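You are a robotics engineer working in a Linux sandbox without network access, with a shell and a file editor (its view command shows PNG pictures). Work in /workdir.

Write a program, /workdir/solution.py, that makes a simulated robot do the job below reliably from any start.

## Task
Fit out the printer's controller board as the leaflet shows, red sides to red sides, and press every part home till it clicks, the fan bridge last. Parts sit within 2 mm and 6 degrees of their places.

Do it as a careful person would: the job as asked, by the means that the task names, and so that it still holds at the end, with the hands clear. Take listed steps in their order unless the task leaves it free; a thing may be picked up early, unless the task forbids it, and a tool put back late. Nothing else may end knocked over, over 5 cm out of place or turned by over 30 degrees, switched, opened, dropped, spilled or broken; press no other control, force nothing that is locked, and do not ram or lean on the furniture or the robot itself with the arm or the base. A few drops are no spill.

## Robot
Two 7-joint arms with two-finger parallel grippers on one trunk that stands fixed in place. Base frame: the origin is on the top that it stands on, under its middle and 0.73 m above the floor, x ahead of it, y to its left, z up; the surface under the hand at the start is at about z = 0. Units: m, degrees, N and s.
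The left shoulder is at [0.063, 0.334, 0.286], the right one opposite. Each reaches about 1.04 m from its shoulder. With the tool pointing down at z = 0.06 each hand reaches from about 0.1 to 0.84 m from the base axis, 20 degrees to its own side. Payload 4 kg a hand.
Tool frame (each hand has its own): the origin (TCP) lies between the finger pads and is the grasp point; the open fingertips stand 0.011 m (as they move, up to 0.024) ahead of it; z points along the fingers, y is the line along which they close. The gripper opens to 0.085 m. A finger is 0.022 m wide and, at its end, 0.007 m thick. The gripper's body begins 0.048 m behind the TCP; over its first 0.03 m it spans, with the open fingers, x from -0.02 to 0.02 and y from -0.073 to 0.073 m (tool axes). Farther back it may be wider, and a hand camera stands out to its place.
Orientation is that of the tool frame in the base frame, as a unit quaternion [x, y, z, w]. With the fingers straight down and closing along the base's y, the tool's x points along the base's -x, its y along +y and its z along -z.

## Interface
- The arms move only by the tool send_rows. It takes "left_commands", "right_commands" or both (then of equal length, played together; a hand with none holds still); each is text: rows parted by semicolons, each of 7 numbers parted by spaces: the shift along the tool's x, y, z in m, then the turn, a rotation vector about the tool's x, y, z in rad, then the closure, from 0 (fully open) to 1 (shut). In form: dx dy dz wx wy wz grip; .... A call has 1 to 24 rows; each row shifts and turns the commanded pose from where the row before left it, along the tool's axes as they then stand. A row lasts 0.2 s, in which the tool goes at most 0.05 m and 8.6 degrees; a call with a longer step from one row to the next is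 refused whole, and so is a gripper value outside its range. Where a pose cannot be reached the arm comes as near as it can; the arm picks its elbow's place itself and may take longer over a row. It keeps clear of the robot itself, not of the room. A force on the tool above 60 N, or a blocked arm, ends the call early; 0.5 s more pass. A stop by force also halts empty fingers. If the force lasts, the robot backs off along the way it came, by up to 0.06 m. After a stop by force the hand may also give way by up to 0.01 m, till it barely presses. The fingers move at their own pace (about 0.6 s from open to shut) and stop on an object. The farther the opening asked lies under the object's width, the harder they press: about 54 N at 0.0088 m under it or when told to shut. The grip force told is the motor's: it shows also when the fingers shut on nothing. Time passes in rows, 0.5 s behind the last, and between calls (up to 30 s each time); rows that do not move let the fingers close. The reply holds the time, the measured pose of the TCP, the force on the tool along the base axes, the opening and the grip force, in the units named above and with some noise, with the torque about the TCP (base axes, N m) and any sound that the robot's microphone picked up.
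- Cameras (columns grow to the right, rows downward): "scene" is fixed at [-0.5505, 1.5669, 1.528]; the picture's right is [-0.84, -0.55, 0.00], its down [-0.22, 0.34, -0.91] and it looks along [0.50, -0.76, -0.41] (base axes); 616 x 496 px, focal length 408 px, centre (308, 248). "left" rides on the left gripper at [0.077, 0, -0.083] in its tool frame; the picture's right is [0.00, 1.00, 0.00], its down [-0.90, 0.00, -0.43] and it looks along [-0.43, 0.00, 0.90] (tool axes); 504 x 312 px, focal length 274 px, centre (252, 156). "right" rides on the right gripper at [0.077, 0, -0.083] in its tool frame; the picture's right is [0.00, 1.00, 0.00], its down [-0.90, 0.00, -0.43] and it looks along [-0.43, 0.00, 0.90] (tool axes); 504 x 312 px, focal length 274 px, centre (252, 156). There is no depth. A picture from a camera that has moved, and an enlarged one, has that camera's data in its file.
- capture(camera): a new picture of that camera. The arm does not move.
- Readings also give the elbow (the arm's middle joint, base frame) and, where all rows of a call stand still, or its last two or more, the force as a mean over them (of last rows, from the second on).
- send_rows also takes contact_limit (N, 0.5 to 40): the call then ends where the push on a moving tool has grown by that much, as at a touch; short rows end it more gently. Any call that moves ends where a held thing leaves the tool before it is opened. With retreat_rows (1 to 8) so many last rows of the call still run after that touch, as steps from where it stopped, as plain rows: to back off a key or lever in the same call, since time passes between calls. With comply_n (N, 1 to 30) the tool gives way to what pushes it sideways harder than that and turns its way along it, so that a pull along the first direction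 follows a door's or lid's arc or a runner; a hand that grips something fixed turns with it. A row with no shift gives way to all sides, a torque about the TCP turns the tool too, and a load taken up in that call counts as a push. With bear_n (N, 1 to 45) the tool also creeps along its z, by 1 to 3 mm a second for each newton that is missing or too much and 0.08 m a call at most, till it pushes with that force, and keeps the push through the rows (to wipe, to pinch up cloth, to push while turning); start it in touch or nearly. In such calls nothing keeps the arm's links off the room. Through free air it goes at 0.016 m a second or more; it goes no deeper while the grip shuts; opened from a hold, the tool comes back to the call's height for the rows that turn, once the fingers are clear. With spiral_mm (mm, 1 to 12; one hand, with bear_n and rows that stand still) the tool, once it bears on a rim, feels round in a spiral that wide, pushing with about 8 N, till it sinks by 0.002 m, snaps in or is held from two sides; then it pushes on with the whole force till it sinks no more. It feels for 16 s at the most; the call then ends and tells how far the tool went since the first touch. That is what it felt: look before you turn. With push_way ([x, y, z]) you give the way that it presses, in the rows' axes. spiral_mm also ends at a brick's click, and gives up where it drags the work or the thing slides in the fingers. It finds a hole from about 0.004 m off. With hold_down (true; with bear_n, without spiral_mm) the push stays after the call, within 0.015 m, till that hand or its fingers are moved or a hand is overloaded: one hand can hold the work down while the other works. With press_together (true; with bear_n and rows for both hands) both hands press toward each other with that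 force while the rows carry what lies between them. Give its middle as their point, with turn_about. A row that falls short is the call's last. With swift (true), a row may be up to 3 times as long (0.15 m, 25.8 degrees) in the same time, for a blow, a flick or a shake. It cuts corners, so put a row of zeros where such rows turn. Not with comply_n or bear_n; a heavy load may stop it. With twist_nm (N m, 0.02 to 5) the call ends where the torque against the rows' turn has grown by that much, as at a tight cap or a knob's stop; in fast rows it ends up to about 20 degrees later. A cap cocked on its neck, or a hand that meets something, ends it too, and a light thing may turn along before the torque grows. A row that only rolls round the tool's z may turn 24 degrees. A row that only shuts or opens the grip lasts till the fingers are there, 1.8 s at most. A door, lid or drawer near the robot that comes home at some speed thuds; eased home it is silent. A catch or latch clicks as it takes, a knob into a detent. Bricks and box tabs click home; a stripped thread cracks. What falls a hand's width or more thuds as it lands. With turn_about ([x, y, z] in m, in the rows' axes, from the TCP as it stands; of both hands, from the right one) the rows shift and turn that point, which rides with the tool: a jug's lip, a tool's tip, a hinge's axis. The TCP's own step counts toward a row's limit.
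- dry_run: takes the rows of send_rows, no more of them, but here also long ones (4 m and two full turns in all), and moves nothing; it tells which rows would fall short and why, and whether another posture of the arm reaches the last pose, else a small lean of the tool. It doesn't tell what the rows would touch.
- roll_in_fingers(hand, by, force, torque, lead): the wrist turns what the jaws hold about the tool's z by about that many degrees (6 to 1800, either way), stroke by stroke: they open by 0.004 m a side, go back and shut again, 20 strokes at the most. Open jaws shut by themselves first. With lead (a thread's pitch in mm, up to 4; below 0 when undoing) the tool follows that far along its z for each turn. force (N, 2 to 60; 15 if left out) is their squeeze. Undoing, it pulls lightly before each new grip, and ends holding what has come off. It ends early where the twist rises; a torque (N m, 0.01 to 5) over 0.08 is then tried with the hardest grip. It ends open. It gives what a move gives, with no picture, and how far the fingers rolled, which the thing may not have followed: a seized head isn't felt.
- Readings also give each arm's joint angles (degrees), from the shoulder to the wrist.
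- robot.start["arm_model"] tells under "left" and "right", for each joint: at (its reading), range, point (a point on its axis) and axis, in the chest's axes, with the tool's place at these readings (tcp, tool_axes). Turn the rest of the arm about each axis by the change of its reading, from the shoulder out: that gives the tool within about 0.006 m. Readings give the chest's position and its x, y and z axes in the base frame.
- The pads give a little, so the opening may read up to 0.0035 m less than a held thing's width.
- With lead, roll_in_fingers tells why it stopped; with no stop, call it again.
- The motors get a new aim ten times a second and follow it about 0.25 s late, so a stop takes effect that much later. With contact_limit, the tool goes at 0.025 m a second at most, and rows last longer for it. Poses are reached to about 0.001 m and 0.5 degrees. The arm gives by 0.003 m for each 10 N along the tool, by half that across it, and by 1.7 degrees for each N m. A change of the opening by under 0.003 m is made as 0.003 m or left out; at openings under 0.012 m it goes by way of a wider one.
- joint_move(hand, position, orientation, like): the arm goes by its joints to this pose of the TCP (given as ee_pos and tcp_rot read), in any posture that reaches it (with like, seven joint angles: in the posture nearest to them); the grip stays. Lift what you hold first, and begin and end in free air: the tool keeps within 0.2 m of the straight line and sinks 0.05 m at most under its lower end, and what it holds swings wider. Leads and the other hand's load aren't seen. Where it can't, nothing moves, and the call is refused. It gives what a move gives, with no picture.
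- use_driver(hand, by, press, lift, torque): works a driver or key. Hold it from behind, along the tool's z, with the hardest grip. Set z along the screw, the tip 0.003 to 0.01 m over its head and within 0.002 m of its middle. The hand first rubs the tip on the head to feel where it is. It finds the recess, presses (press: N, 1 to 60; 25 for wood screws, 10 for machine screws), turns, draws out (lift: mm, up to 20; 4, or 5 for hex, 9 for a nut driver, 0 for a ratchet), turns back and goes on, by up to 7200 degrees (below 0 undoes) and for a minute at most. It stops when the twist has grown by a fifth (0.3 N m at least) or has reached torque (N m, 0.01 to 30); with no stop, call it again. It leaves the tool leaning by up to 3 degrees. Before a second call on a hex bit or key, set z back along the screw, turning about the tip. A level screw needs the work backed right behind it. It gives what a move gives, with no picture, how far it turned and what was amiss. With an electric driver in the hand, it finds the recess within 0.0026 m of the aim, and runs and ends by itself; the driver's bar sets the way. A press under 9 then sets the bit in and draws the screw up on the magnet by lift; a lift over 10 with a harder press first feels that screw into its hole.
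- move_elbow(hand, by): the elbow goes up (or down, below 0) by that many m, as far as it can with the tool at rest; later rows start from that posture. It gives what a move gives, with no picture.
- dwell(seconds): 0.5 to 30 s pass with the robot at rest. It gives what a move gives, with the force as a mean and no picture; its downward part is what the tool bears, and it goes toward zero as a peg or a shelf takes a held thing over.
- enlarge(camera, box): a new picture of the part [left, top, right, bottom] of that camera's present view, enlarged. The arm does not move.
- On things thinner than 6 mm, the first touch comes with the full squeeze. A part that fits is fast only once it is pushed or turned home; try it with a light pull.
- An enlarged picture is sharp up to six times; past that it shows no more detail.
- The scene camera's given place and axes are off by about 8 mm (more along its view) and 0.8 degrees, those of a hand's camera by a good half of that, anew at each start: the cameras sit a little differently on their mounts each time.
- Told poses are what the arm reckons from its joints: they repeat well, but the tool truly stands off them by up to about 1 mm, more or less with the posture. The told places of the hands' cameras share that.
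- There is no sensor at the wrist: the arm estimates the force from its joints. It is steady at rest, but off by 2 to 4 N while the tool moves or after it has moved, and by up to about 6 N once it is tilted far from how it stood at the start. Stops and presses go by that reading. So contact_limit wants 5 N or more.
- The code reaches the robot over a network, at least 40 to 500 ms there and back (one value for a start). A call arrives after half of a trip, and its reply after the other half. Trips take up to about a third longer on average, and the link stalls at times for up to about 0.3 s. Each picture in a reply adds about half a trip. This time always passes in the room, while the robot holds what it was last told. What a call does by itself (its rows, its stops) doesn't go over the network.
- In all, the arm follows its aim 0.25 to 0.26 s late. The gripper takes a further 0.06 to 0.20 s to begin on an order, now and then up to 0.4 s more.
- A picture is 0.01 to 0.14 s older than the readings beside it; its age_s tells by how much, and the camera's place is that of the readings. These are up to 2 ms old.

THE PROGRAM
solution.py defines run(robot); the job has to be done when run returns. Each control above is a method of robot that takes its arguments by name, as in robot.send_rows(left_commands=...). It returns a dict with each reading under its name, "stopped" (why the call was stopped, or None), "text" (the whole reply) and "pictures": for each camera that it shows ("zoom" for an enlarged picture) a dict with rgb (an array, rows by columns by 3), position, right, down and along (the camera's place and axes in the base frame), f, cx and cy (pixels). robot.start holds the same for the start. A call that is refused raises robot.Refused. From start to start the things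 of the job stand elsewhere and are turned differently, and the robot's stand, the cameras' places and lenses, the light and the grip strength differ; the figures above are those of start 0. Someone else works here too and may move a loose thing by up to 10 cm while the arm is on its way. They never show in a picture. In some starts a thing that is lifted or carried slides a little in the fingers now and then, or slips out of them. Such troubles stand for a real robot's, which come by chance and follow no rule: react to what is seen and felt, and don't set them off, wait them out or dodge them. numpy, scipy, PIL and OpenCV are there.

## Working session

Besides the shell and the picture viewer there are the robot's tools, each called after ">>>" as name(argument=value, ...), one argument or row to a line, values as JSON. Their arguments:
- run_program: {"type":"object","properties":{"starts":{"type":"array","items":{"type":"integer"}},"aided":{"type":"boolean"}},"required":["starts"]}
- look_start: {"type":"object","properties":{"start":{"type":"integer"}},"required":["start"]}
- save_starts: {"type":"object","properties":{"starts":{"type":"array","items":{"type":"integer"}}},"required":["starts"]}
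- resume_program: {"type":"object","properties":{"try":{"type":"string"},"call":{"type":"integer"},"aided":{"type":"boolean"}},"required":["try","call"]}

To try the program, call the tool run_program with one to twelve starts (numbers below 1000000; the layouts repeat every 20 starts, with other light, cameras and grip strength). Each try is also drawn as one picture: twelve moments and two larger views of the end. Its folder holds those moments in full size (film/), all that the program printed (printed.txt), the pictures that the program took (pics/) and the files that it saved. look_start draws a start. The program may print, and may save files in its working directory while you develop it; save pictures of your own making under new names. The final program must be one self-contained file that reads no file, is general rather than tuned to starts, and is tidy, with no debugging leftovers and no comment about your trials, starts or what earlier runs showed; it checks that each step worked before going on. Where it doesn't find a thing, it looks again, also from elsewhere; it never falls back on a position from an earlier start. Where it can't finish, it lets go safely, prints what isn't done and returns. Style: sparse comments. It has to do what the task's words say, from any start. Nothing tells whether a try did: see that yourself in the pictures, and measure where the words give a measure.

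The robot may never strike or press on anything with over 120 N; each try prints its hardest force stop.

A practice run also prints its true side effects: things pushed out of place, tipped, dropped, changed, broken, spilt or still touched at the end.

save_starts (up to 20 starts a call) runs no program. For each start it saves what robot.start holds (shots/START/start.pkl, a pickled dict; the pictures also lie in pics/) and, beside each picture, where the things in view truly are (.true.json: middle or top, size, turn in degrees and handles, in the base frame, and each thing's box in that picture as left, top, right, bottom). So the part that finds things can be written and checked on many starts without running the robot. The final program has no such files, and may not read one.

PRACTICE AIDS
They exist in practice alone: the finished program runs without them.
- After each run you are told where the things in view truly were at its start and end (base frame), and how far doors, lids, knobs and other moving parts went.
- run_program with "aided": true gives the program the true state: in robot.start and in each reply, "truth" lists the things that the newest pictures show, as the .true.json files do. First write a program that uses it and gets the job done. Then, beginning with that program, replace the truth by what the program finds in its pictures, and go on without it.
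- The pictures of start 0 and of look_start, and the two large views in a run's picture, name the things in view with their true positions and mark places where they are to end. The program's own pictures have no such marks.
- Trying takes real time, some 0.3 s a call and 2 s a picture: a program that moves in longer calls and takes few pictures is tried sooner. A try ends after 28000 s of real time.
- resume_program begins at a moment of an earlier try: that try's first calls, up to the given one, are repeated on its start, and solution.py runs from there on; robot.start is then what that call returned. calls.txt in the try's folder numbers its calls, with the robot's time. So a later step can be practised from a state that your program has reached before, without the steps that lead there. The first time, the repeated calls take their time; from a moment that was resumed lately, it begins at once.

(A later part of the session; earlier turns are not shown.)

View /workdir/runs/002_start1/pics/000_scene.png

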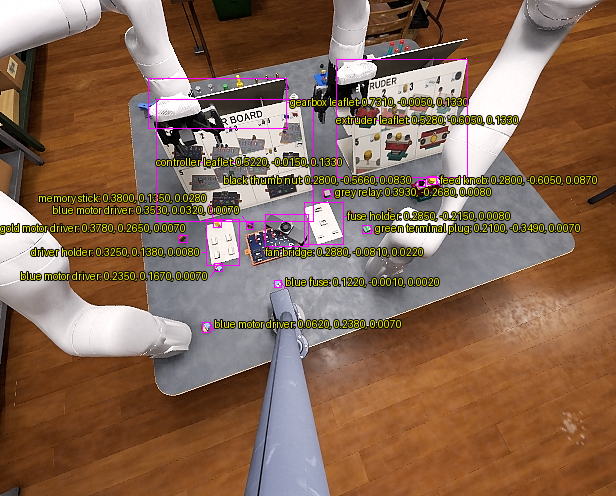

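View /workdir/runs/002_start1/pics/000_left.png

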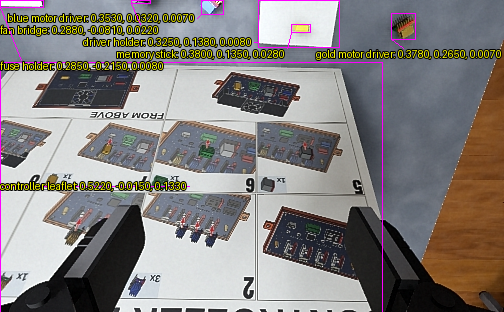

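View /workdir/runs/002_start1/pics/000_right.png

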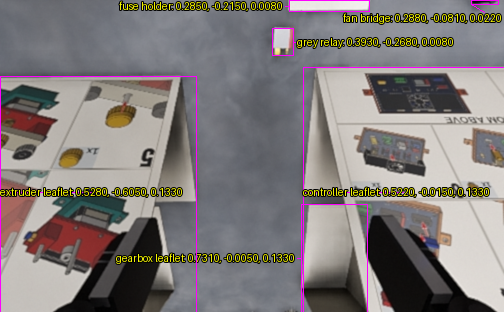

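```bash
cd /workdir; python3 -c "
import json,pickle
for s in range(20):
    d=pickle.load(open(f'shots/{s}/start.pkl','rb'))
    print('== start',s, 'L',d['left_ee_pos'],'R',d['right_ee_pos'],[k for k in d if k not in ('stopped','text','time_s','pictures','arm_model') and not k.startswith('left') and not k.startswith('right')], d['pictures']['scene']['position'], [(k,v['f'],v['rgb'].shape) for k,v in d['pictures'].items()])
    t=json.load(open(f'shots/{s}/pics/000_scene.true.json'))
    for x in t['things']:
        print('   ',x['name'],x['centre'],x['size'],x['yaw'],x['tilt'],x['foot_top_z'],{k:v for k,v in x.items() if k not in ('name','centre','size','yaw','tilt','foot_top_z','box')} or '')
"
```

```text
== start 0 L [0.3864, 0.4602, 0.2991] R [0.3731, 0.0469, 0.3304] ['chest position', 'chest axes'] [-0.5505  1.5669  1.528 ] [('scene', 407.7, (496, 616, 3)), ('right', 273.9, (312, 504, 3)), ('left', 273.9, (312, 504, 3))]
    blue motor driver [0.276, 0.426, 0.012] [0.015, 0.02, 0.022] -137.0 100 [0.002, 0.022] 
    blue motor driver [0.319, 0.285, 0.007] [0.015, 0.02, 0.022] -169.0 103 [-0.003, 0.017] 
    red fuse [0.329, 0.118, 0.01] [0.019, 0.005, 0.019] 119.0 180 [0.0, 0.019] 
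    grey relay [0.308, 0.061, 0.008] [0.022, 0.016, 0.03] -91.0 90 [0.0, 0.016] 
    memory stick [0.344, 0.379, 0.028] [0.016, 0.008, 0.037] -92.0 0 [0.009, 0.046] 
    fan bridge [0.384, 0.122, 0.022] [0.149, 0.042, 0.043] -88.0 0 [0.0, 0.043] 
    controller leaflet [0.529, 0.175, 0.133] [0.42, 0.193, 0.265] -90.0 0 [0.0, 0.265] 
    driver holder [0.289, 0.38, 0.008] [0.092, 0.15, 0.016] -92.0 0 [0.0, 0.016] 
    fuse holder [0.285, -0.015, 0.008] [0.092, 0.15, 0.016] -90.0 0 [0.0, 0.016] 
== start 1 L [0.4536, 0.079, 0.2955] R [0.4523, -0.3018, 0.287] ['chest position', 'chest axes', 'head pan, tilt'] [-0.1012 -0.0192  0.7918] [('scene', 252.3, (496, 616, 3)), ('right', 273.9, (312, 504, 3)), ('left', 273.9, (312, 504, 3))]
    blue motor driver [0.062, 0.238, 0.007] [0.015, 0.02, 0.022] 116.0 103 [-0.003, 0.017] 
    blue motor driver [0.235, 0.167, 0.007] [0.015, 0.02, 0.022] 31.0 103 [-0.003, 0.017] 
    blue motor driver [0.353, 0.032, 0.007] [0.015, 0.02, 0.022] 138.0 103 [-0.003, 0.017] 
    gold motor driver [0.378, 0.265, 0.007] [0.015, 0.02, 0.022] -146.0 103 [-0.003, 0.017] 
    blue fuse [0.122, -0.001, 0.002] [0.019, 0.005, 0.019] 115.0 87 [-0.001, 0.005] 
    grey relay [0.393, -0.268, 0.008] [0.022, 0.016, 0.03] -93.0 90 [0.0, 0.016] 
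    green terminal plug [0.21, -0.349, 0.007] [0.021, 0.014, 0.022] 8.0 90 [0.0, 0.014] 
    memory stick [0.38, 0.135, 0.028] [0.016, 0.008, 0.037] -92.0 0 [0.009, 0.046] 
    fan bridge [0.288, -0.081, 0.022] [0.149, 0.042, 0.043] -139.0 0 [0.0, 0.043] 
    controller leaflet [0.522, -0.015, 0.133] [0.42, 0.193, 0.265] -91.0 0 [0.0, 0.265] 
    driver holder [0.325, 0.138, 0.008] [0.092, 0.15, 0.016] -92.0 0 [0.0, 0.016] 
    fuse holder [0.285, -0.215, 0.008] [0.092, 0.15, 0.016] -90.0 0 [0.0, 0.016] 
    gearbox leaflet [0.731, -0.005, 0.133] [0.42, 0.193, 0.265] 90.0 0 [0.0, 0.265] 
    extruder leaflet [0.528, -0.605, 0.133] [0.42, 0.193, 0.265] -90.0 0 [0.0, 0.265] 
    black thumb nut [0.28, -0.566, 0.083] [0.02, 0.02, 0.014] -90.0 0 [0.076, 0.09] 
    feed knob [0.28, -0.605, 0.087] [0.024, 0.024, 0.017] -90.0 0 [0.078, 0.095] 
== start 2 L [0.3714, 0.5051, 0.3276] R [0.371, 0.064, 0.2667] ['chest position', 'chest axes'] [-0.4335  0.7324  1.3417] [('scene', 255.5, (496, 616, 3)), ('right', 273.9, (312, 504, 3)), ('left', 273.9, (312, 504, 3))]
    blue motor driver [0.397, 0.259, 0.007] [0.015, 0.02, 0.022] -35.0 103 [-0.003, 0.017] 
    gold motor driver [0.335, 0.251, 0.007] [0.015, 0.02, 0.022] 121.0 103 [-0.003, 0.017] 
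    green terminal plug [0.384, 0.334, 0.007] [0.021, 0.014, 0.022] 128.0 90 [0.0, 0.014] 
    memory stick [0.284, 0.391, 0.028] [0.016, 0.008, 0.037] -90.0 0 [0.009, 0.046] 
    fan bridge [0.076, 0.158, 0.022] [0.149, 0.042, 0.043] -52.0 0 [0.0, 0.043] 
    controller leaflet [0.522, 0.161, 0.133] [0.42, 0.193, 0.265] -90.0 0 [0.0, 0.265] 
    fuse holder [0.285, -0.015, 0.008] [0.092, 0.15, 0.016] -90.0 0 [0.0, 0.016] 
    driver holder [0.229, 0.391, 0.008] [0.092, 0.15, 0.016] -90.0 0 [0.0, 0.016] 
    gearbox leaflet [0.731, 0.195, 0.133] [0.42, 0.193, 0.265] 90.0 0 [0.0, 0.265] 
== start 3 L [0.4228, 0.1805, 0.3349] R [0.428, -0.1682, 0.2732] ['chest position', 'chest axes', 'head pan, tilt'] [-0.0997  0.0091  0.7911] [('scene', 247.4, (496, 616, 3)), ('right', 273.9, (312, 504, 3)), ('left', 273.9, (312, 504, 3))]
    blue motor driver [0.111, -0.056, 0.007] [0.015, 0.02, 0.022] -135.0 103 [-0.003, 0.017] 
    blue motor driver [0.153, 0.152, 0.007] [0.015, 0.02, 0.022] -102.0 103 [-0.003, 0.017] 
    blue motor driver [0.375, -0.146, 0.007] [0.015, 0.02, 0.022] -77.0 103 [-0.003, 0.017] 
    gold motor driver [0.196, 0.247, 0.007] [0.015, 0.02, 0.022] -50.0 103 [-0.003, 0.017] 
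    grey relay [0.049, -0.174, 0.008] [0.022, 0.016, 0.03] -71.0 90 [0.0, 0.016] 
    green terminal plug [0.18, -0.131, 0.007] [0.021, 0.014, 0.022] 11.0 90 [0.0, 0.014] 
    memory stick [0.34, 0.165, 0.028] [0.016, 0.008, 0.037] -90.0 0 [0.009, 0.046] 
    fan bridge [0.363, 0.023, 0.022] [0.149, 0.042, 0.043] -82.0 0 [0.0, 0.043] 
    controller leaflet [0.529, -0.025, 0.133] [0.42, 0.193, 0.265] -90.0 0 [0.0, 0.265] 
    fuse holder [0.285, -0.215, 0.008] [0.092, 0.15, 0.016] -90.0 0 [0.0, 0.016] 
    driver holder [0.285, 0.165, 0.008] [0.092, 0.15, 0.016] -90.0 0 [0.0, 0.016] 
    gearbox leaflet [0.731, -0.005, 0.133] [0.42, 0.193, 0.265] 90.0 0 [0.0, 0.265] 
    new drive gear [0.25, -0.455, 0.01] [0.014, 0.014, 0.019] -90.0 0 [0.0, 0.019] 
== start 4 L [0.4083, 0.6317, 0.2728] R [0.3756, 0.0226, 0.3223] ['chest position', 'chest axes'] [-0.7417  0.5367  1.3968] [('scene', 283.0, (496, 616, 3)), ('right', 273.9, (312, 504, 3)), ('left', 273.9, (312, 504, 3))]
    blue motor driver [0.316, 0.38, 0.007] [0.015, 0.02, 0.022] 137.0 103 [-0.003, 0.017] 
    red fuse [0.288, -0.012, 0.009] [0.019, 0.005, 0.019] 0.0 146 [0.0, 0.019] 
    blue fuse [0.317, -0.017, 0.002] [0.019, 0.005, 0.019] 19.0 87 [-0.001, 0.005] 
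    memory stick [0.341, 0.243, 0.028] [0.016, 0.008, 0.037] -99.0 0 [0.009, 0.046] 
    fan bridge [0.367, 0.06, 0.022] [0.149, 0.042, 0.043] -93.0 0 [0.0, 0.043] 
    controller leaflet [0.518, 0.078, 0.133] [0.42, 0.193, 0.265] -90.0 0 [0.0, 0.265] 
    fuse holder [0.285, -0.115, 0.008] [0.092, 0.15, 0.016] -90.0 0 [0.0, 0.016] 
    driver holder [0.286, 0.251, 0.008] [0.092, 0.15, 0.016] -99.0 0 [0.0, 0.016] 
    gearbox leaflet [0.731, 0.095, 0.133] [0.42, 0.193, 0.265] 90.0 0 [0.0, 0.265] 
== start 5 L [0.4519, 0.6017, 0.2854] R [0.3755, 0.0206, 0.3439] ['chest position', 'chest axes', 'head pan, tilt'] [-0.098   0.0024  0.7919] [('scene', 235.4, (496, 616, 3)), ('right', 273.9, (312, 504, 3)), ('left', 273.9, (312, 504, 3))]
    blue motor driver [0.204, 0.265, 0.012] [0.015, 0.02, 0.022] 89.0 103 [0.002, 0.022] 
    blue motor driver [0.068, 0.082, 0.007] [0.015, 0.02, 0.022] -115.0 103 [-0.003, 0.017] 
    blue fuse [0.292, -0.165, 0.007] [0.019, 0.005, 0.019] 32.0 87 [0.004, 0.01] 
    grey relay [0.157, -0.218, 0.008] [0.022, 0.016, 0.03] -170.0 90 [0.0, 0.016] 
    green terminal plug [0.135, -0.093, 0.007] [0.021, 0.014, 0.022] -142.0 90 [0.0, 0.014] 
    memory stick [0.316, 0.329, 0.028] [0.016, 0.008, 0.037] -71.0 0 [0.009, 0.046] 
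    fan bridge [0.352, 0.023, 0.022] [0.149, 0.042, 0.043] 49.0 0 [0.0, 0.043] 
    controller leaflet [0.529, 0.075, 0.133] [0.42, 0.193, 0.265] -90.0 0 [0.0, 0.265] 
    fuse holder [0.301, -0.134, 0.008] [0.092, 0.15, 0.016] -72.0 0 [0.0, 0.016] 
    driver holder [0.265, 0.311, 0.008] [0.092, 0.15, 0.016] -71.0 0 [0.0, 0.016] 
== start 6 L [0.4836, 0.3723, 0.3363] R [0.4517, -0.085, 0.2608] ['chest position', 'chest axes', 'head pan, tilt'] [-0.0975 -0.0131  0.7934] [('scene', 233.7, (496, 616, 3)), ('right', 273.9, (312, 504, 3)), ('left', 273.9, (312, 504, 3))]
    blue motor driver [0.103, 0.215, 0.007] [0.015, 0.02, 0.022] -114.0 103 [-0.003, 0.017] 
    blue motor driver [0.152, 0.11, 0.007] [0.015, 0.02, 0.022] -50.0 103 [-0.003, 0.017] 
    grey relay [0.285, -0.219, 0.008] [0.022, 0.016, 0.03] -106.0 90 [0.0, 0.016] 
    green terminal plug [0.165, -0.047, 0.007] [0.021, 0.014, 0.022] 3.0 90 [0.0, 0.014] 
    fan bridge [0.337, 0.117, 0.022] [0.149, 0.042, 0.043] 103.0 0 [0.0, 0.043] 
    controller leaflet [0.501, 0.045, 0.133] [0.42, 0.193, 0.265] -87.0 0 [0.0, 0.265] 
    fuse holder [0.285, -0.115, 0.008] [0.092, 0.15, 0.016] -90.0 0 [0.0, 0.016] 
    gearbox leaflet [0.731, 0.095, 0.133] [0.42, 0.193, 0.265] 90.0 0 [0.0, 0.265] 
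    driver holder [0.285, 0.265, 0.008] [0.092, 0.15, 0.016] -90.0 0 [0.0, 0.016] 
== start 7 L [0.5187, 0.3528, 0.2892] R [0.4394, -0.1356, 0.2888] ['chest position', 'chest axes'] [-0.5675  0.4532  1.4877] [('scene', 248.0, (496, 616, 3)), ('right', 273.9, (312, 504, 3)), ('left', 273.9, (312, 504, 3))]
    blue fuse [0.395, -0.203, 0.002] [0.019, 0.005, 0.019] -19.0 87 [-0.001, 0.005] 
    grey relay [0.382, -0.13, 0.008] [0.022, 0.016, 0.03] -100.0 90 [0.0, 0.016] 
    fan bridge [0.369, 0.001, 0.022] [0.149, 0.042, 0.043] -102.0 0 [0.0, 0.043] 
    controller leaflet [0.529, -0.025, 0.133] [0.42, 0.193, 0.265] -90.0 0 [0.0, 0.265] 
    fuse holder [0.285, -0.215, 0.008] [0.092, 0.15, 0.016] -90.0 0 [0.0, 0.016] 
    gearbox leaflet [0.731, -0.005, 0.133] [0.42, 0.193, 0.265] 90.0 0 [0.0, 0.265] 
    driver holder [0.285, 0.165, 0.008] [0.092, 0.15, 0.016] -90.0 0 [0.0, 0.016] 
== start 8 L [0.3855, 0.5552, 0.3492] R [0.3723, 0.0564, 0.2468] ['chest position', 'chest axes', 'head pan, tilt'] [-0.0928  0.0292  0.8017] [('scene', 231.1, (496, 616, 3)), ('right', 273.9, (312, 504, 3)), ('left', 273.9, (312, 504, 3))]
    blue motor driver [0.086, 0.197, 0.007] [0.015, 0.02, 0.022] -109.0 103 [-0.003, 0.017] 
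    gold motor driver [0.306, 0.538, 0.007] [0.015, 0.02, 0.022] 3.0 103 [-0.003, 0.017] 
    red fuse [0.317, 0.412, 0.002] [0.019, 0.005, 0.019] 8.0 87 [-0.001, 0.005] 
    grey relay [0.102, 0.112, 0.008] [0.022, 0.016, 0.03] 9.0 90 [0.0, 0.016] 
    green terminal plug [0.288, 0.08, 0.012] [0.021, 0.014, 0.022] 171.0 90 [0.005, 0.019] 
    fan bridge [0.377, 0.213, 0.022] [0.149, 0.042, 0.043] 103.0 0 [0.0, 0.043] 
    fuse holder [0.283, 0.05, 0.008] [0.092, 0.15, 0.016] -93.0 0 [0.0, 0.016] 
    controller leaflet [0.529, 0.225, 0.133] [0.42, 0.193, 0.265] -90.0 0 [0.0, 0.265] 
    driver holder [0.202, 0.434, 0.008] [0.092, 0.15, 0.016] -119.0 0 [0.0, 0.016] 
    black thumb nut [0.28, -0.316, 0.083] [0.02, 0.02, 0.014] -90.0 0 [0.076, 0.09] 
    gearbox leaflet [0.731, 0.245, 0.133] [0.42, 0.193, 0.265] 90.0 0 [0.0, 0.265] 
== start 9 L [0.4042, 0.477, 0.2877] R [0.3732, 0.0506, 0.3264] ['chest position', 'chest axes'] [-0.7545  0.7948  1.4551] [('scene', 347.0, (496, 616, 3)), ('right', 273.9, (312, 504, 3)), ('left', 273.9, (312, 504, 3))]
    blue motor driver [0.313, 0.373, 0.007] [0.015, 0.02, 0.022] 85.0 103 [-0.003, 0.017] 
    blue motor driver [0.43, 0.482, 0.007] [0.015, 0.02, 0.022] -35.0 103 [-0.003, 0.017] 
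    blue fuse [0.33, 0.128, 0.002] [0.019, 0.005, 0.019] 48.0 87 [-0.001, 0.005] 
    green terminal plug [0.387, 0.16, 0.007] [0.021, 0.014, 0.022] -163.0 90 [0.0, 0.014] 
    memory stick [0.314, 0.434, 0.028] [0.016, 0.008, 0.037] -95.0 0 [0.009, 0.046] 
    fan bridge [0.379, 0.293, 0.022] [0.149, 0.042, 0.043] -91.0 0 [0.0, 0.043] 
    controller leaflet [0.519, 0.174, 0.133] [0.42, 0.193, 0.265] -91.0 0 [0.0, 0.265] 
    driver holder [0.259, 0.438, 0.008] [0.092, 0.15, 0.016] -95.0 0 [0.0, 0.016] 
    fuse holder [0.285, 0.035, 0.008] [0.092, 0.15, 0.016] -90.0 0 [0.0, 0.016] 
== start 10 L [0.4279, 0.3881, 0.3408] R [0.3753, 0.0246, 0.3042] ['chest position', 'chest axes', 'head pan, tilt'] [-0.1026 -0.0164  0.7903] [('scene', 271.7, (496, 616, 3)), ('right', 273.9, (312, 504, 3)), ('left', 273.9, (312, 504, 3))]
    blue motor driver [0.282, 0.218, 0.008] [0.015, 0.02, 0.022] 116.0 81 [-0.001, 0.018] 
    blue motor driver [0.169, -0.058, 0.007] [0.015, 0.02, 0.022] -29.0 103 [-0.003, 0.017] 
    blue motor driver [0.074, 0.19, 0.007] [0.015, 0.02, 0.022] 78.0 103 [-0.003, 0.017] 
    gold motor driver [0.115, 0.067, 0.007] [0.015, 0.02, 0.022] 112.0 103 [-0.003, 0.017] 
    red fuse [0.086, 0.086, 0.002] [0.019, 0.005, 0.019] -40.0 87 [-0.001, 0.005] 
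    grey relay [0.079, -0.09, 0.008] [0.022, 0.016, 0.03] 66.0 90 [0.0, 0.016] 
    green terminal plug [0.296, -0.327, 0.007] [0.021, 0.014, 0.022] -111.0 90 [0.0, 0.014] 
    memory stick [0.352, 0.162, 0.028] [0.016, 0.008, 0.037] -89.0 0 [0.009, 0.046] 
    fan bridge [0.28, -0.114, 0.022] [0.149, 0.042, 0.043] -152.0 0 [0.0, 0.043] 
    controller leaflet [0.486, -0.053, 0.133] [0.42, 0.193, 0.265] -90.0 0 [0.0, 0.265] 
    driver holder [0.297, 0.161, 0.008] [0.092, 0.15, 0.016] -89.0 0 [0.0, 0.016] 
    gearbox leaflet [0.731, -0.005, 0.133] [0.42, 0.193, 0.265] 90.0 0 [0.0, 0.265] 
    fuse holder [0.261, -0.265, 0.008] [0.092, 0.15, 0.016] -91.0 0 [0.0, 0.016] 
== start 11 L [0.4272, 0.3369, 0.3229] R [0.3755, -0.025, 0.2903] ['chest position', 'chest axes', 'head pan, tilt'] [-0.0942 -0.0135  0.796 ] [('scene', 314.5, (496, 616, 3)), ('right', 273.9, (312, 504, 3)), ('left', 273.9, (312, 504, 3))]
    blue motor driver [0.149, 0.082, 0.011] [0.015, 0.02, 0.022] -164.0 180 [0.0, 0.022] 
    blue motor driver [0.135, 0.064, 0.011] [0.015, 0.02, 0.022] 44.0 180 [0.0, 0.022] 
    blue motor driver [0.271, 0.136, 0.007] [0.015, 0.02, 0.022] 25.0 103 [-0.003, 0.017] 
    gold motor driver [0.342, 0.132, 0.007] [0.015, 0.02, 0.022] -128.0 103 [-0.003, 0.017] 
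    red fuse [0.162, -0.036, 0.002] [0.019, 0.005, 0.019] 143.0 87 [-0.001, 0.005] 
    blue fuse [0.37, -0.301, 0.002] [0.019, 0.005, 0.019] 0.0 87 [-0.001, 0.005] 
    grey relay [0.402, 0.073, 0.008] [0.022, 0.016, 0.03] 139.0 90 [0.0, 0.016] 
    green terminal plug [0.305, -0.137, 0.007] [0.021, 0.014, 0.022] -13.0 90 [0.0, 0.014] 
    memory stick [0.24, 0.212, 0.028] [0.016, 0.008, 0.037] -81.0 0 [0.009, 0.046] 
    fan bridge [0.377, -0.046, 0.022] [0.149, 0.042, 0.043] -77.0 0 [0.0, 0.043] 
    controller leaflet [0.529, -0.025, 0.133] [0.42, 0.193, 0.265] -90.0 0 [0.0, 0.265] 
    fuse holder [0.285, -0.215, 0.008] [0.092, 0.15, 0.016] -90.0 0 [0.0, 0.016] 
    driver holder [0.186, 0.203, 0.008] [0.092, 0.15, 0.016] -81.0 0 [0.0, 0.016] 
    gearbox leaflet [0.731, -0.005, 0.133] [0.42, 0.193, 0.265] 90.0 0 [0.0, 0.265] 
== start 12 L [0.4578, 0.5153, 0.2492] R [0.3709, 0.0635, 0.2813] ['chest position', 'chest axes', 'head pan, tilt'] [-0.0921  0.0178  0.7987] [('scene', 285.7, (496, 616, 3)), ('right', 273.9, (312, 504, 3)), ('left', 273.9, (312, 504, 3))]
    blue motor driver [0.119, 0.154, 0.007] [0.015, 0.02, 0.022] 75.0 103 [-0.003, 0.017] 
    blue motor driver [0.347, 0.343, 0.007] [0.015, 0.02, 0.022] 161.0 103 [-0.003, 0.017] 
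    blue motor driver [0.184, 0.188, 0.007] [0.015, 0.02, 0.022] 170.0 103 [-0.003, 0.017] 
    gold motor driver [0.327, 0.045, 0.012] [0.015, 0.02, 0.022] -141.0 171 [-0.001, 0.024] 
    red fuse [0.064, 0.114, 0.002] [0.019, 0.005, 0.019] 75.0 87 [-0.001, 0.005] 
    blue fuse [0.141, -0.163, 0.002] [0.019, 0.005, 0.019] -83.0 87 [-0.001, 0.005] 
    grey relay [0.387, -0.044, 0.008] [0.022, 0.016, 0.03] 161.0 90 [0.0, 0.016] 
    green terminal plug [0.318, 0.196, 0.007] [0.021, 0.014, 0.022] 94.0 90 [0.0, 0.014] 
    memory stick [0.31, 0.281, 0.028] [0.016, 0.008, 0.037] -89.0 0 [0.009, 0.046] 
    fan bridge [0.38, 0.075, 0.022] [0.149, 0.042, 0.043] -90.0 0 [0.0, 0.043] 
    controller leaflet [0.521, 0.059, 0.133] [0.42, 0.193, 0.265] -92.0 0 [0.0, 0.265] 
    fuse holder [0.285, -0.115, 0.008] [0.092, 0.15, 0.016] -90.0 0 [0.0, 0.016] 
    driver holder [0.256, 0.28, 0.008] [0.092, 0.15, 0.016] -89.0 0 [0.0, 0.016] 
    gearbox leaflet [0.731, 0.095, 0.133] [0.42, 0.193, 0.265] 90.0 0 [0.0, 0.265] 
== start 13 L [0.4611, 0.2874, 0.3099] R [0.4548, -0.0669, 0.2552] ['chest position', 'chest axes', 'head pan, tilt'] [-0.0905  0.0017  0.798 ] [('scene', 286.1, (496, 616, 3)), ('right', 273.9, (312, 504, 3)), ('left', 273.9, (312, 504, 3))]
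    blue motor driver [0.358, 0.133, 0.007] [0.015, 0.02, 0.022] -134.0 103 [-0.003, 0.017] 
    blue motor driver [0.183, 0.303, 0.007] [0.015, 0.02, 0.022] 57.0 103 [-0.003, 0.017] 
    blue motor driver [0.26, 0.106, 0.023] [0.015, 0.02, 0.022] 48.0 0 [0.012, 0.034] 
    gold motor driver [0.084, 0.136, 0.007] [0.015, 0.02, 0.022] -143.0 103 [-0.003, 0.017] 
    red fuse [0.337, -0.272, 0.002] [0.019, 0.005, 0.019] -118.0 87 [-0.001, 0.005] 
    blue fuse [0.187, 0.154, 0.002] [0.019, 0.005, 0.019] 49.0 87 [-0.001, 0.005] 
    grey relay [0.166, -0.05, 0.013] [0.022, 0.016, 0.03] -114.0 90 [0.005, 0.021] 
    green terminal plug [0.158, 0.061, 0.007] [0.021, 0.014, 0.022] 16.0 90 [0.0, 0.014] 
    memory stick [0.35, 0.258, 0.028] [0.016, 0.008, 0.037] -93.0 0 [0.009, 0.046] 
    fan bridge [0.367, 0.042, 0.022] [0.149, 0.042, 0.043] -84.0 0 [0.0, 0.043] 
    controller leaflet [0.529, 0.075, 0.133] [0.42, 0.193, 0.265] -90.0 0 [0.0, 0.265] 
    driver holder [0.295, 0.261, 0.008] [0.092, 0.15, 0.016] -93.0 0 [0.0, 0.016] 
    gearbox leaflet [0.731, 0.095, 0.133] [0.42, 0.193, 0.265] 90.0 0 [0.0, 0.265] 
    fuse holder [0.158, -0.085, 0.008] [0.092, 0.15, 0.016] -100.0 0 [0.0, 0.016] 
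    new drive gear [0.25, -0.355, 0.01] [0.014, 0.014, 0.019] -90.0 0 [0.0, 0.019] 
== start 14 L [0.5431, 0.0148, 0.2891] R [0.4095, -0.3575, 0.311] ['chest position', 'chest axes', 'head pan, tilt'] [-0.1004  0.0035  0.7902] [('scene', 306.1, (496, 616, 3)), ('right', 273.9, (312, 504, 3)), ('left', 273.9, (312, 504, 3))]
    blue motor driver [0.121, -0.154, 0.007] [0.015, 0.02, 0.022] 86.0 103 [-0.003, 0.017] 
    blue motor driver [0.392, 0.266, 0.007] [0.015, 0.02, 0.022] 128.0 103 [-0.003, 0.017] 
    blue motor driver [0.386, -0.069, 0.007] [0.015, 0.02, 0.022] -43.0 103 [-0.003, 0.017] 
    gold motor driver [0.273, 0.156, 0.012] [0.015, 0.02, 0.022] -34.0 103 [0.002, 0.022] 
    red fuse [0.379, -0.21, 0.002] [0.019, 0.005, 0.019] -39.0 87 [-0.001, 0.005] 
    blue fuse [0.158, -0.011, 0.002] [0.019, 0.005, 0.019] -136.0 87 [-0.001, 0.005] 
    grey relay [0.229, -0.223, 0.013] [0.022, 0.016, 0.03] -152.0 90 [0.005, 0.021] 
    green terminal plug [0.377, -0.329, 0.007] [0.021, 0.014, 0.022] 159.0 90 [0.0, 0.014] 
    memory stick [0.366, 0.163, 0.028] [0.016, 0.008, 0.037] -86.0 0 [0.009, 0.046] 
    fan bridge [0.104, 0.163, 0.022] [0.149, 0.042, 0.043] 123.0 0 [0.0, 0.043] 
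    controller leaflet [0.518, -0.019, 0.133] [0.42, 0.193, 0.265] -89.0 0 [0.0, 0.265] 
    gearbox leaflet [0.731, -0.005, 0.133] [0.42, 0.193, 0.265] 90.0 0 [0.0, 0.265] 
    black thumb nut [0.28, -0.566, 0.083] [0.02, 0.02, 0.014] -90.0 0 [0.076, 0.09] 
    new drive gear [0.25, -0.455, 0.01] [0.014, 0.014, 0.019] -90.0 0 [0.0, 0.019] 
    extruder leaflet [0.528, -0.605, 0.133] [0.42, 0.193, 0.265] -90.0 0 [0.0, 0.265] 
    extruder cover [0.28, -0.605, 0.072] [0.096, 0.026, 0.009] -90.0 0 [0.067, 0.076] 
== start 15 L [0.3689, 0.476, 0.3454] R [0.3761, 0.0054, 0.3406] ['chest position', 'chest axes', 'head pan, tilt'] [-0.1109  0.0433  0.7945] [('scene', 295.4, (496, 616, 3)), ('right', 273.9, (312, 504, 3)), ('left', 273.9, (312, 504, 3))]
    blue motor driver [0.15, 0.128, 0.007] [0.015, 0.02, 0.022] -72.0 103 [-0.003, 0.017] 
    blue motor driver [0.324, 0.392, 0.007] [0.015, 0.02, 0.022] -106.0 103 [-0.003, 0.017] 
    blue motor driver [0.402, 0.321, 0.007] [0.015, 0.02, 0.022] 14.0 103 [-0.003, 0.017] 
    gold motor driver [0.38, 0.083, 0.007] [0.015, 0.02, 0.022] 29.0 103 [-0.003, 0.017] 
    red fuse [0.152, -0.024, 0.002] [0.019, 0.005, 0.019] 38.0 87 [-0.001, 0.005] 
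    blue fuse [0.104, -0.056, 0.002] [0.019, 0.005, 0.019] -34.0 87 [-0.001, 0.005] 
    grey relay [0.139, 0.263, 0.008] [0.022, 0.016, 0.03] -159.0 90 [0.0, 0.016] 
    green terminal plug [0.147, 0.211, 0.007] [0.021, 0.014, 0.022] -21.0 90 [0.0, 0.014] 
    memory stick [0.266, 0.371, 0.028] [0.016, 0.008, 0.037] -106.0 0 [0.009, 0.046] 
    fan bridge [0.38, 0.175, 0.022] [0.149, 0.042, 0.043] -90.0 0 [0.0, 0.043] 
    fuse holder [0.285, -0.015, 0.008] [0.092, 0.15, 0.016] -90.0 0 [0.0, 0.016] 
    controller leaflet [0.515, 0.214, 0.133] [0.42, 0.193, 0.265] -89.0 0 [0.0, 0.265] 
    driver holder [0.213, 0.386, 0.008] [0.092, 0.15, 0.016] -106.0 0 [0.0, 0.016] 
    new drive gear [0.25, -0.255, 0.01] [0.014, 0.014, 0.019] -90.0 0 [0.0, 0.019] 
== start 16 L [0.5059, 0.53, 0.2427] R [0.376, 0.0167, 0.2713] ['chest position', 'chest axes'] [-1.367   1.6612  1.4087] [('scene', 560.7, (496, 616, 3)), ('right', 273.9, (312, 504, 3)), ('left', 273.9, (312, 504, 3))]
    blue motor driver [0.334, 0.223, 0.011] [0.015, 0.02, 0.022] -20.0 0 [0.0, 0.022] 
    grey relay [0.342, 0.135, 0.013] [0.022, 0.016, 0.03] -7.0 89 [0.005, 0.021] 
    green terminal plug [0.399, 0.049, 0.012] [0.021, 0.014, 0.022] -177.0 90 [0.005, 0.019] 
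    fan bridge [0.378, 0.26, 0.022] [0.149, 0.042, 0.043] -86.0 0 [0.0, 0.043] 
    fuse holder [0.328, 0.084, 0.008] [0.092, 0.15, 0.016] -84.0 0 [0.0, 0.016] 
    controller leaflet [0.529, 0.275, 0.133] [0.42, 0.193, 0.265] -90.0 0 [0.0, 0.265] 
    driver holder [0.274, 0.483, 0.008] [0.092, 0.15, 0.016] -84.0 0 [0.0, 0.016] 
    gearbox leaflet [0.731, 0.295, 0.133] [0.42, 0.193, 0.265] 90.0 0 [0.0, 0.265] 
    extruder cover [0.28, -0.305, 0.072] [0.096, 0.026, 0.009] -90.0 0 [0.067, 0.076] 
    extruder leaflet [0.529, -0.305, 0.133] [0.42, 0.193, 0.265] -90.0 0 [0.0, 0.265] 
== start 17 L [0.4533, 0.2986, 0.2645] R [0.3683, -0.0733, 0.3411] ['chest position', 'chest axes', 'head pan, tilt'] [-9.100e-02 -6.000e-04  7.943e-01] [('scene', 290.4, (496, 616, 3)), ('right', 273.9, (312, 504, 3)), ('left', 273.9, (312, 504, 3))]
    blue motor driver [0.282, 0.277, 0.007] [0.015, 0.02, 0.022] 87.0 103 [-0.003, 0.017] 
    blue motor driver [0.173, 0.155, 0.007] [0.015, 0.02, 0.022] -83.0 103 [-0.003, 0.017] 
    blue motor driver [0.135, 0.058, 0.007] [0.015, 0.02, 0.022] -25.0 103 [-0.003, 0.017] 
    gold motor driver [0.141, 0.107, 0.007] [0.015, 0.02, 0.022] 101.0 103 [-0.003, 0.017] 
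    red fuse [0.405, -0.157, 0.002] [0.019, 0.005, 0.019] -12.0 87 [-0.001, 0.005] 
    blue fuse [0.161, -0.075, 0.002] [0.019, 0.005, 0.019] 2.0 87 [-0.001, 0.005] 
    grey relay [0.369, 0.037, 0.008] [0.022, 0.016, 0.03] -89.0 90 [0.0, 0.016] 
    green terminal plug [0.108, -0.014, 0.007] [0.021, 0.014, 0.022] 22.0 90 [0.0, 0.014] 
    memory stick [0.346, 0.152, 0.028] [0.016, 0.008, 0.037] -94.0 0 [0.009, 0.046] 
    fan bridge [0.299, -0.096, 0.022] [0.149, 0.042, 0.043] 35.0 0 [0.0, 0.043] 
    controller leaflet [0.529, -0.025, 0.133] [0.42, 0.193, 0.265] -90.0 0 [0.0, 0.265] 
    driver holder [0.291, 0.155, 0.008] [0.092, 0.15, 0.016] -94.0 0 [0.0, 0.016] 
    fuse holder [0.285, -0.215, 0.008] [0.092, 0.15, 0.016] -90.0 0 [0.0, 0.016] 
== start 18 L [0.4606, 0.2887, 0.3289] R [0.4527, -0.08, 0.3298] ['chest position', 'chest axes', 'head pan, tilt'] [-0.0903  0.0184  0.8004] [('scene', 255.9, (496, 616, 3)), ('right', 273.9, (312, 504, 3)), ('left', 273.9, (312, 504, 3))]
    blue motor driver [0.281, 0.066, 0.012] [0.015, 0.02, 0.022] -106.0 171 [0.0, 0.024] 
    blue motor driver [0.257, 0.289, 0.007] [0.015, 0.02, 0.022] -147.0 103 [-0.003, 0.017] 
    gold motor driver [0.041, 0.117, 0.007] [0.015, 0.02, 0.022] -106.0 103 [-0.003, 0.017] 
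    red fuse [0.274, -0.301, 0.002] [0.019, 0.005, 0.019] 20.0 87 [-0.001, 0.005] 
    grey relay [0.364, 0.011, 0.008] [0.022, 0.016, 0.03] 60.0 90 [0.0, 0.016] 
    green terminal plug [0.362, -0.053, 0.007] [0.021, 0.014, 0.022] 131.0 90 [0.0, 0.014] 
    memory stick [0.361, 0.191, 0.028] [0.016, 0.008, 0.037] -84.0 0 [0.009, 0.046] 
    fan bridge [0.144, -0.009, 0.022] [0.149, 0.042, 0.043] 78.0 0 [0.0, 0.043] 
    controller leaflet [0.503, 0.01, 0.133] [0.42, 0.193, 0.265] -92.0 0 [0.0, 0.265] 
    driver holder [0.306, 0.185, 0.008] [0.092, 0.15, 0.016] -84.0 0 [0.0, 0.016] 
    gearbox leaflet [0.731, -0.005, 0.133] [0.42, 0.193, 0.265] 90.0 0 [0.0, 0.265] 
    fuse holder [0.285, -0.215, 0.008] [0.092, 0.15, 0.016] -90.0 0 [0.0, 0.016] 
== start 19 L [0.4252, 0.1752, 0.3455] R [0.4245, -0.1767, 0.3102] ['chest position', 'chest axes', 'head pan, tilt'] [-0.1006 -0.0065  0.7902] [('scene', 240.8, (496, 616, 3)), ('right', 273.9, (312, 504, 3)), ('left', 273.9, (312, 504, 3))]
    blue motor driver [0.266, 0.251, 0.007] [0.015, 0.02, 0.022] -101.0 103 [-0.003, 0.017] 
    blue motor driver [0.414, 0.18, 0.007] [0.015, 0.02, 0.022] 4.0 103 [-0.003, 0.017] 
    blue motor driver [0.119, 0.069, 0.007] [0.015, 0.02, 0.022] -58.0 103 [-0.003, 0.017] 
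    gold motor driver [0.148, 0.12, 0.007] [0.015, 0.02, 0.022] 117.0 103 [-0.003, 0.017] 
    blue fuse [0.399, -0.102, 0.002] [0.019, 0.005, 0.019] 119.0 87 [-0.001, 0.005] 
    grey relay [0.33, -0.304, 0.008] [0.022, 0.016, 0.03] 13.0 90 [0.0, 0.016] 
    green terminal plug [0.182, -0.298, 0.012] [0.021, 0.014, 0.022] 18.0 90 [0.005, 0.019] 
    memory stick [0.323, 0.17, 0.028] [0.016, 0.008, 0.037] -85.0 0 [0.009, 0.046] 
    fan bridge [0.373, 0.005, 0.022] [0.149, 0.042, 0.043] -74.0 0 [0.0, 0.043] 
    controller leaflet [0.529, -0.025, 0.133] [0.42, 0.193, 0.265] -90.0 0 [0.0, 0.265] 
    driver holder [0.268, 0.166, 0.008] [0.092, 0.15, 0.016] -85.0 0 [0.0, 0.016] 
    fuse holder [0.198, -0.258, 0.008] [0.092, 0.15, 0.016] -83.0 0 [0.0, 0.016] 
    gearbox leaflet [0.731, -0.005, 0.133] [0.42, 0.193, 0.265] 90.0 0 [0.0, 0.265] 
```

```bash
mkdir -p /workdir/dev && cd /workdir && cat > dev/base.py <<'EOF'
import numpy as np, cv2, time, pickle
from scipy.spatial.transform import Rotation as Rot

DOWN = np.diag([-1., 1., -1.])
def Rz(a): return Rot.from_euler('z', a, degrees=True).as_matrix()
def Ry(a): return Rot.from_euler('y', a, degrees=True).as_matrix()
def Rx(a): return Rot.from_euler('x', a, degrees=True).as_matrix()
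CAM = np.array([0.077, 0, -0.083])

class Bot:
    def __init__(s, robot):
        s.r = robot; s.last = robot.start; s.grip = {'left': 0., 'right': 0.}; s.n = 0
    def pose(s, h):
        return np.array(s.last[h + '_ee_pos']), Rot.from_quat(s.last[h + '_tcp_rot']).as_matrix()
    def rows(s, h, p, R, g=None, step=0.045, ang=8.0):
        p0, R0 = s.pose(h)
        g = s.grip[h] if g is None else g
        w = Rot.from_matrix(R0.T @ R).as_rotvec()
        n = int(max(1, np.ceil(np.linalg.norm(p - p0) / step), np.ceil(np.degrees(np.linalg.norm(w)) / ang)))
        out = []
        for i in range(n):
            Ri = R0 @ Rot.from_rotvec(w * i / n).as_matrix()
            out.append([*(Ri.T @ (p - p0) / n), *(w / n), g])
        return out
    def send(s, h, rows, **kw):
        for i in range(0, len(rows), 24):
            t = '; '.join(' '.join('%.6f' % v for v in r) for r in rows[i:i + 24])
            s.last = s.r.send_rows(**{h + '_commands': t}, **kw)
            s.grip[h] = rows[i:i + 24][-1][6]
            if s.last['stopped']: break
        return s.last
    def move(s, h, p, R, g=None, step=0.045, **kw):
        return s.send(h, s.rows(h, np.array(p, float), R, g, step), **kw)
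    def save(s, name, rep, key):
        pic = rep['pictures'][key]
        d = dict(pic); d['readings'] = {k: v for k, v in rep.items() if k != 'pictures'}
        pickle.dump(d, open(name + '.pkl', 'wb'))
        cv2.imwrite(name + '.png', pic['rgb'][:, :, ::-1])
        return pic
EOF
cat dev/base.py > solution.py; cat >> solution.py <<'EOF'

def run(robot):
    b = Bot(robot)
    print(robot.start.get('truth'))
    t=time.time()
    r = b.move('right', [0.30, -0.2, 0.33], DOWN)
    print(r['text'], list(r['pictures']), time.time()-t)
    r = b.move('left', [0.28, 0.185, 0.25], DOWN @ Ry(25))
    print(r['text'], list(r['pictures']))
    t=time.time()
    r = robot.capture(camera='left'); b.save('top', r, 'left')
    print(r['text'], list(r['pictures']), time.time()-t, r.get('truth'))
    t=time.time()
    r = robot.enlarge(camera='left', box=[168, 104, 336, 208]); p = b.save('topz', r, 'zoom')
    print(r['text'], list(r['pictures']), time.time()-t, {k: (v if k != 'rgb' else v.shape) for k, v in p.items()})
    r = robot.enlarge(camera='left', box=[0, 0, 504, 312]); p = b.save('topz1', r, 'zoom')
    print({k: (v if k != 'rgb' else v.shape) for k, v in p.items()})
    r = robot.enlarge(camera='left', box=[100, 0, 412, 312]); p = b.save('topz2', r, 'zoom')
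    print({k: (v if k != 'rgb' else v.shape) for k, v in p.items()})
    r = b.move('left', [0.26, 0.175, 0.2], DOWN @ Ry(-40))
    print(r['text'])
    r = robot.capture(camera='left'); b.save('leaf', r, 'left')
EOF
```

```text
(no output)
```

>>> run_program(
  starts=[0],
  aided=true,
)

```text
start 0: the program ran to its end; ended at 7 s after 8 calls; force stops 0; side effects: none; picture: runs/003_start0/film.png
truly, at the start (base frame, m): blue motor driver middle [0.276, 0.426, 0.012], turned -137.0 degrees; blue motor driver middle [0.319, 0.285, 0.007], turned -169.0 degrees; red fuse middle [0.329, 0.118, 0.01], turned 119.0 degrees; grey relay middle [0.308, 0.061, 0.008], turned -91.0 degrees; memory stick middle [0.344, 0.379, 0.028], turned -92.0 degrees; fan bridge middle [0.384, 0.122, 0.022], turned -88.0 degrees; controller leaflet middle [0.529, 0.175, 0.133], turned -90.0 degrees; driver holder middle [0.289, 0.38, 0.008], turned -92.0 degrees; fuse holder middle [0.285, -0.015, 0.008], turned -90.0 degrees
truly, at the end (base frame, m): blue motor driver middle [0.276, 0.426, 0.012], turned -137.0 degrees; blue motor driver middle [0.319, 0.285, 0.007], turned -169.0 degrees; blue motor driver middle [0.067, 0.215, 0.007], turned -86.0 degrees; gold motor driver middle [0.072, 0.421, 0.007], turned -169.0 degrees; red fuse middle [0.329, 0.118, 0.01], turned 119.0 degrees; blue fuse middle [0.177, 0.174, 0.002], turned -72.0 degrees; grey relay middle [0.308, 0.061, 0.008], turned -91.0 degrees; green terminal plug middle [0.125, 0.074, 0.007], turned 154.0 degrees; memory stick middle [0.344, 0.379, 0.028], turned -92.0 degrees; fan bridge middle [0.384, 0.122, 0.022], turned -88.0 degrees; fuse holder middle [0.285, -0.015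, 0.008], turned -90.0 degrees; controller leaflet middle [0.529, 0.175, 0.133], turned -90.0 degrees; driver holder middle [0.289, 0.38, 0.008], turned -92.0 degrees; black thumb nut middle [0.28, -0.366, 0.083], turned -90.0 degrees; feed knob middle [0.28, -0.405, 0.087], turned -90.0 degrees; new drive gear middle [0.25, -0.255, 0.01], turned -90.0 degrees
': 'fan bridge', 'centre': [0.384, 0.122, 0.022], 'size': [0.149, 0.042, 0.043], 'yaw': -88.0, 'tilt': 0, 'foot_top_z': [0.0, 0.043]}, {'name': 'controller leaflet', 'centre': [0.529, 0.175, 0.133], 'size': [0.42, 0.193, 0.265], 'yaw': -90.0, 'tilt': 0, 'foot_top_z': [0.0, 0.265]}, {'name': 'driver holder', 'centre': [0.289, 0.38, 0.008], 'size': [0.092, 0.15, 0.016], 'yaw': -92.0, 'tilt': 0, 'foot_top_z': [0.0, 0.016]}, {'name': 'fuse holder', 'centre': [0.285, -0.015, 0.008], 'size': [0.092, 0.15, 0.016], 'yaw': -90.0, 'tilt': 0, 'foot_top_z': [0.0, 0.016]}, {'name': 'extruder leaflet', 'centre': [0.529, -0.405, 0.133], 'size': [0.42, 0.193, 0.265], 'yaw': -90.0, 'tilt': 0, 'foot_top_z': [0.0, 0.265]}]
3.00 times; it has an f, cx and cy of its own ['zoom'] 0.39652085304260254 {'position': array([0.2444, 0.1843, 0.3576]), 'right': array([ 2.e-03,  1.e+00, -8.e-04]), 'down': array([ 0.9999, -0.002 ,  0.0111]), 'along': array([ 1.110e-02, -8.000e-04, -9.999e-01]), 'f': 821.6, 'cx': 252.0, 'cy': 156.0, 'age_s': 0.028, 'rgb': (312, 504, 3)}
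{'position': array([0.2445, 0.1847, 0.3577]), 'right': array([ 0.0013,  1.    , -0.002 ]), 'down': array([ 0.9999, -0.0013,  0.0111]), 'along': array([ 0.0111, -0.002 , -0.9999]), 'f': 273.9, 'cx': 252.0, 'cy': 156.0, 'age_s': 0.035, 'rgb': (312, 504, 3)}
{'position': array([0.2446, 0.1848, 0.3576]), 'right': array([ 0.0011,  1.    , -0.0029]), 'down': array([ 0.9999, -0.001 ,  0.0112]), 'along': array([ 0.0112, -0.0028, -0.9999]), 'f': 273.9, 'cx': 252.0, 'cy': 156.0, 'age_s': 0.032, 'rgb': (312, 504, 3)}
time_s: 7.2
left_ee_pos: [0.2634, 0.1773, 0.2088]
left_tcp_rot: [-0.001, 0.967, -0.004, 0.255]
left_wrist_force: [0.4, -0.8, 1.9]
left_wrist_torque: [0.24, 0.18, 0.16]
left_opening: 0.0851
left_gripper_force: 0.1
left_joint angles: [137.4, 55.3, 136.3, 145.2, -46.7, 55.1, -156.6]
left_elbow: [-0.1848, 0.082, 0.522]
left hand out of reach, approached as far as the arm can: row 8 (row 8: joint 4 at its end (1 is at the shoulder); short by 0.003 m and 3.0 degrees)
right_ee_pos: [0.3007, -0.1989, 0.3301]
right_tcp_rot: [0.0, 1.0, 0.0, 0.0]
right_wrist_force: [0.7, 1.6, -0.7]
right_wrist_torque: [-0.37, 0.18, -0.15]
right_opening: 0.0851
right_gripper_force: 0.0
right_joint angles: [35.4, -4.8, 6.5, 106.8, 0.5, 77.9, 150.9]
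right_elbow: [0.035, -0.354, 0.705]
left joints allow a turn about the tool's z of: [360.0, -10.0]
chest position: [0.0002, -0.0002, 0.2859]
chest axes: [[1.0, 0.0, 0.0], [0.0, 1.0, 0.0], [0.0, 0.0, 1.0]]
```

```bash
cd /workdir; ls -R runs/003_start0; cat runs/003_start0/calls.txt; cut -c1-300 runs/003_start0/printed.txt | head -70
```

```text
runs/003_start0:
calls.txt
film
film.png
leaf.pkl
leaf.png
pics
printed.txt
solution.py
top.pkl
top.png
topz.pkl
topz.png
topz1.pkl
topz1.png
topz2.pkl
topz2.png

runs/003_start0/film:
00_0s.png
01_0s.png
02_0s.png
03_7s.png
04_7s.png
05_7s.png
06_7s.png
07_7s.png
08_7s.png
09_7s.png
10_7s.png
11_7s.png

runs/003_start0/pics:
000_left.json
000_left.png
000_right.json
000_right.png
000_scene.json
000_scene.png
003_left.json
003_left.png
004_zoom.json
004_zoom.png
005_zoom.json
005_zoom.png
006_zoom.json
006_zoom.png
009_left.json
009_left.png
1 2.5 s send_rows
2 4.5 s send_rows
3 4.6 s capture
4 4.7 s enlarge
5 4.9 s enlarge
6 5.0 s enlarge
7 7.2 s send_rows
8 7.3 s capture
[{'name': 'blue motor driver', 'centre': [0.276, 0.426, 0.012], 'size': [0.015, 0.02, 0.022], 'yaw': -137.0, 'tilt': 100, 'foot_top_z': [0.002, 0.022]}, {'name': 'blue motor driver', 'centre': [0.319, 0.285, 0.007], 'size': [0.015, 0.02, 0.022], 'yaw': -169.0, 'tilt': 103, 'foot_top_z': [-0.003, 0.0
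time_s: 2.5
left_ee_pos: [0.3863, 0.4604, 0.299]
left_tcp_rot: [0.001, 1.0, 0.0, 0.001]
left_wrist_force: [0.5, 0.6, 0.1]
left_wrist_torque: [-0.1, 0.09, 0.0]
left_opening: 0.0851
left_gripper_force: 0.0
left_joint angles: [36.7, 12.3, 71.5, 102.2, -12.2, 74.1, -142.2]
left_elbow: [0.143, 0.2811, 0.6959]
right_ee_pos: [0.3007, -0.1989, 0.3304]
right_tcp_rot: [0.0, 1.0, 0.0, 0.0]
right_wrist_force: [0.7, 1.8, -0.7]
right_wrist_torque: [-0.39, 0.19, -0.15]
right_opening: 0.0851
right_gripper_force: 0.0
right_joint angles: [35.4, -4.8, 6.4, 106.7, 0.5, 78.0, 150.9]
right_elbow: [0.035, -0.354, 0.705]
right joints allow a turn about the tool's z of: [330.0, -20.0]
chest position: [0.0002, -0.0002, 0.2859]
chest axes: [[1.0, 0.0, 0.0], [0.0, 1.0, 0.0], [0.0, 0.0, 1.0]] [] 1.2011260986328125
time_s: 4.5
left_ee_pos: [0.2797, 0.1843, 0.2498]
left_tcp_rot: [0.0, 0.977, 0.002, -0.215]
left_wrist_force: [-0.2, -0.4, 0.9]
left_wrist_torque: [0.01, -0.02, -0.04]
left_opening: 0.0851
left_gripper_force: 0.0
left_joint angles: [76.6, 32.0, 80.9, 107.5, -27.1, 94.4, -165.5]
left_elbow: [0.1231, 0.1103, 0.6391]
right_ee_pos: [0.3007, -0.1989, 0.3301]
right_tcp_rot: [0.0, 1.0, 0.0, 0.0]
right_wrist_force: [0.8, 1.8, -0.7]
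right_wrist_torque: [-0.4, 0.19, -0.14]
right_opening: 0.0851
right_gripper_force: 0.0
right_joint angles: [35.4, -4.7, 6.4, 106.8, 0.5, 78.0, 150.9]
right_elbow: [0.035, -0.354, 0.705]
left joints allow a turn about the tool's z of: [360.0, -40.0]
chest position: [0.0002, -0.0002, 0.2859]
chest axes: [[1.0, 0.0, 0.0], [0.0, 1.0, 0.0], [0.0, 0.0, 1.0]] []
taken ['left'] 0.5354290008544922 [{'name': 'blue motor driver', 'centre': [0.276, 0.426, 0.012], 'size': [0.015, 0.02, 0.022], 'yaw': -137.0, 'tilt': 100, 'foot_top_z': [0.002, 0.022]}, {'name': 'blue motor driver', 'centre': [0.319, 0.285, 0.007], 'size': [0.015, 0.02, 0.022], 'yaw': -169.0, 'tilt
3.00 times; it has an f, cx and cy of its own ['zoom'] 0.39652085304260254 {'position': array([0.2444, 0.1843, 0.3576]), 'right': array([ 2.e-03,  1.e+00, -8.e-04]), 'down': array([ 0.9999, -0.002 ,  0.0111]), 'along': array([ 1.110e-02, -8.000e-04, -9.999e-01]), 'f': 821.6, 'cx': 252.0, 'cy': 156.0
{'position': array([0.2445, 0.1847, 0.3577]), 'right': array([ 0.0013,  1.    , -0.002 ]), 'down': array([ 0.9999, -0.0013,  0.0111]), 'along': array([ 0.0111, -0.002 , -0.9999]), 'f': 273.9, 'cx': 252.0, 'cy': 156.0, 'age_s': 0.035, 'rgb': (312, 504, 3)}
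{'position': array([0.2446, 0.1848, 0.3576]), 'right': array([ 0.0011,  1.    , -0.0029]), 'down': array([ 0.9999, -0.001 ,  0.0112]), 'along': array([ 0.0112, -0.0028, -0.9999]), 'f': 273.9, 'cx': 252.0, 'cy': 156.0, 'age_s': 0.032, 'rgb': (312, 504, 3)}
time_s: 7.2
left_ee_pos: [0.2634, 0.1773, 0.2088]
left_tcp_rot: [-0.001, 0.967, -0.004, 0.255]
left_wrist_force: [0.4, -0.8, 1.9]
left_wrist_torque: [0.24, 0.18, 0.16]
left_opening: 0.0851
left_gripper_force: 0.1
left_joint angles: [137.4, 55.3, 136.3, 145.2, -46.7, 55.1, -156.6]
left_elbow: [-0.1848, 0.082, 0.522]
left hand out of reach, approached as far as the arm can: row 8 (row 8: joint 4 at its end (1 is at the shoulder); short by 0.003 m and 3.0 degrees)
right_ee_pos: [0.3007, -0.1989, 0.3301]
right_tcp_rot: [0.0, 1.0, 0.0, 0.0]
right_wrist_force: [0.7, 1.6, -0.7]
right_wrist_torque: [-0.37, 0.18, -0.15]
right_opening: 0.0851
right_gripper_force: 0.0
right_joint angles: [35.4, -4.8, 6.5, 106.8, 0.5, 77.9, 150.9]
right_elbow: [0.035, -0.354, 0.705]
left joints allow a turn about the tool's z of: [360.0, -10.0]
chest position: [0.0002, -0.0002, 0.2859]
chest axes: [[1.0, 0.0, 0.0], [0.0, 1.0, 0.0], [0.0, 0.0, 1.0]]
```

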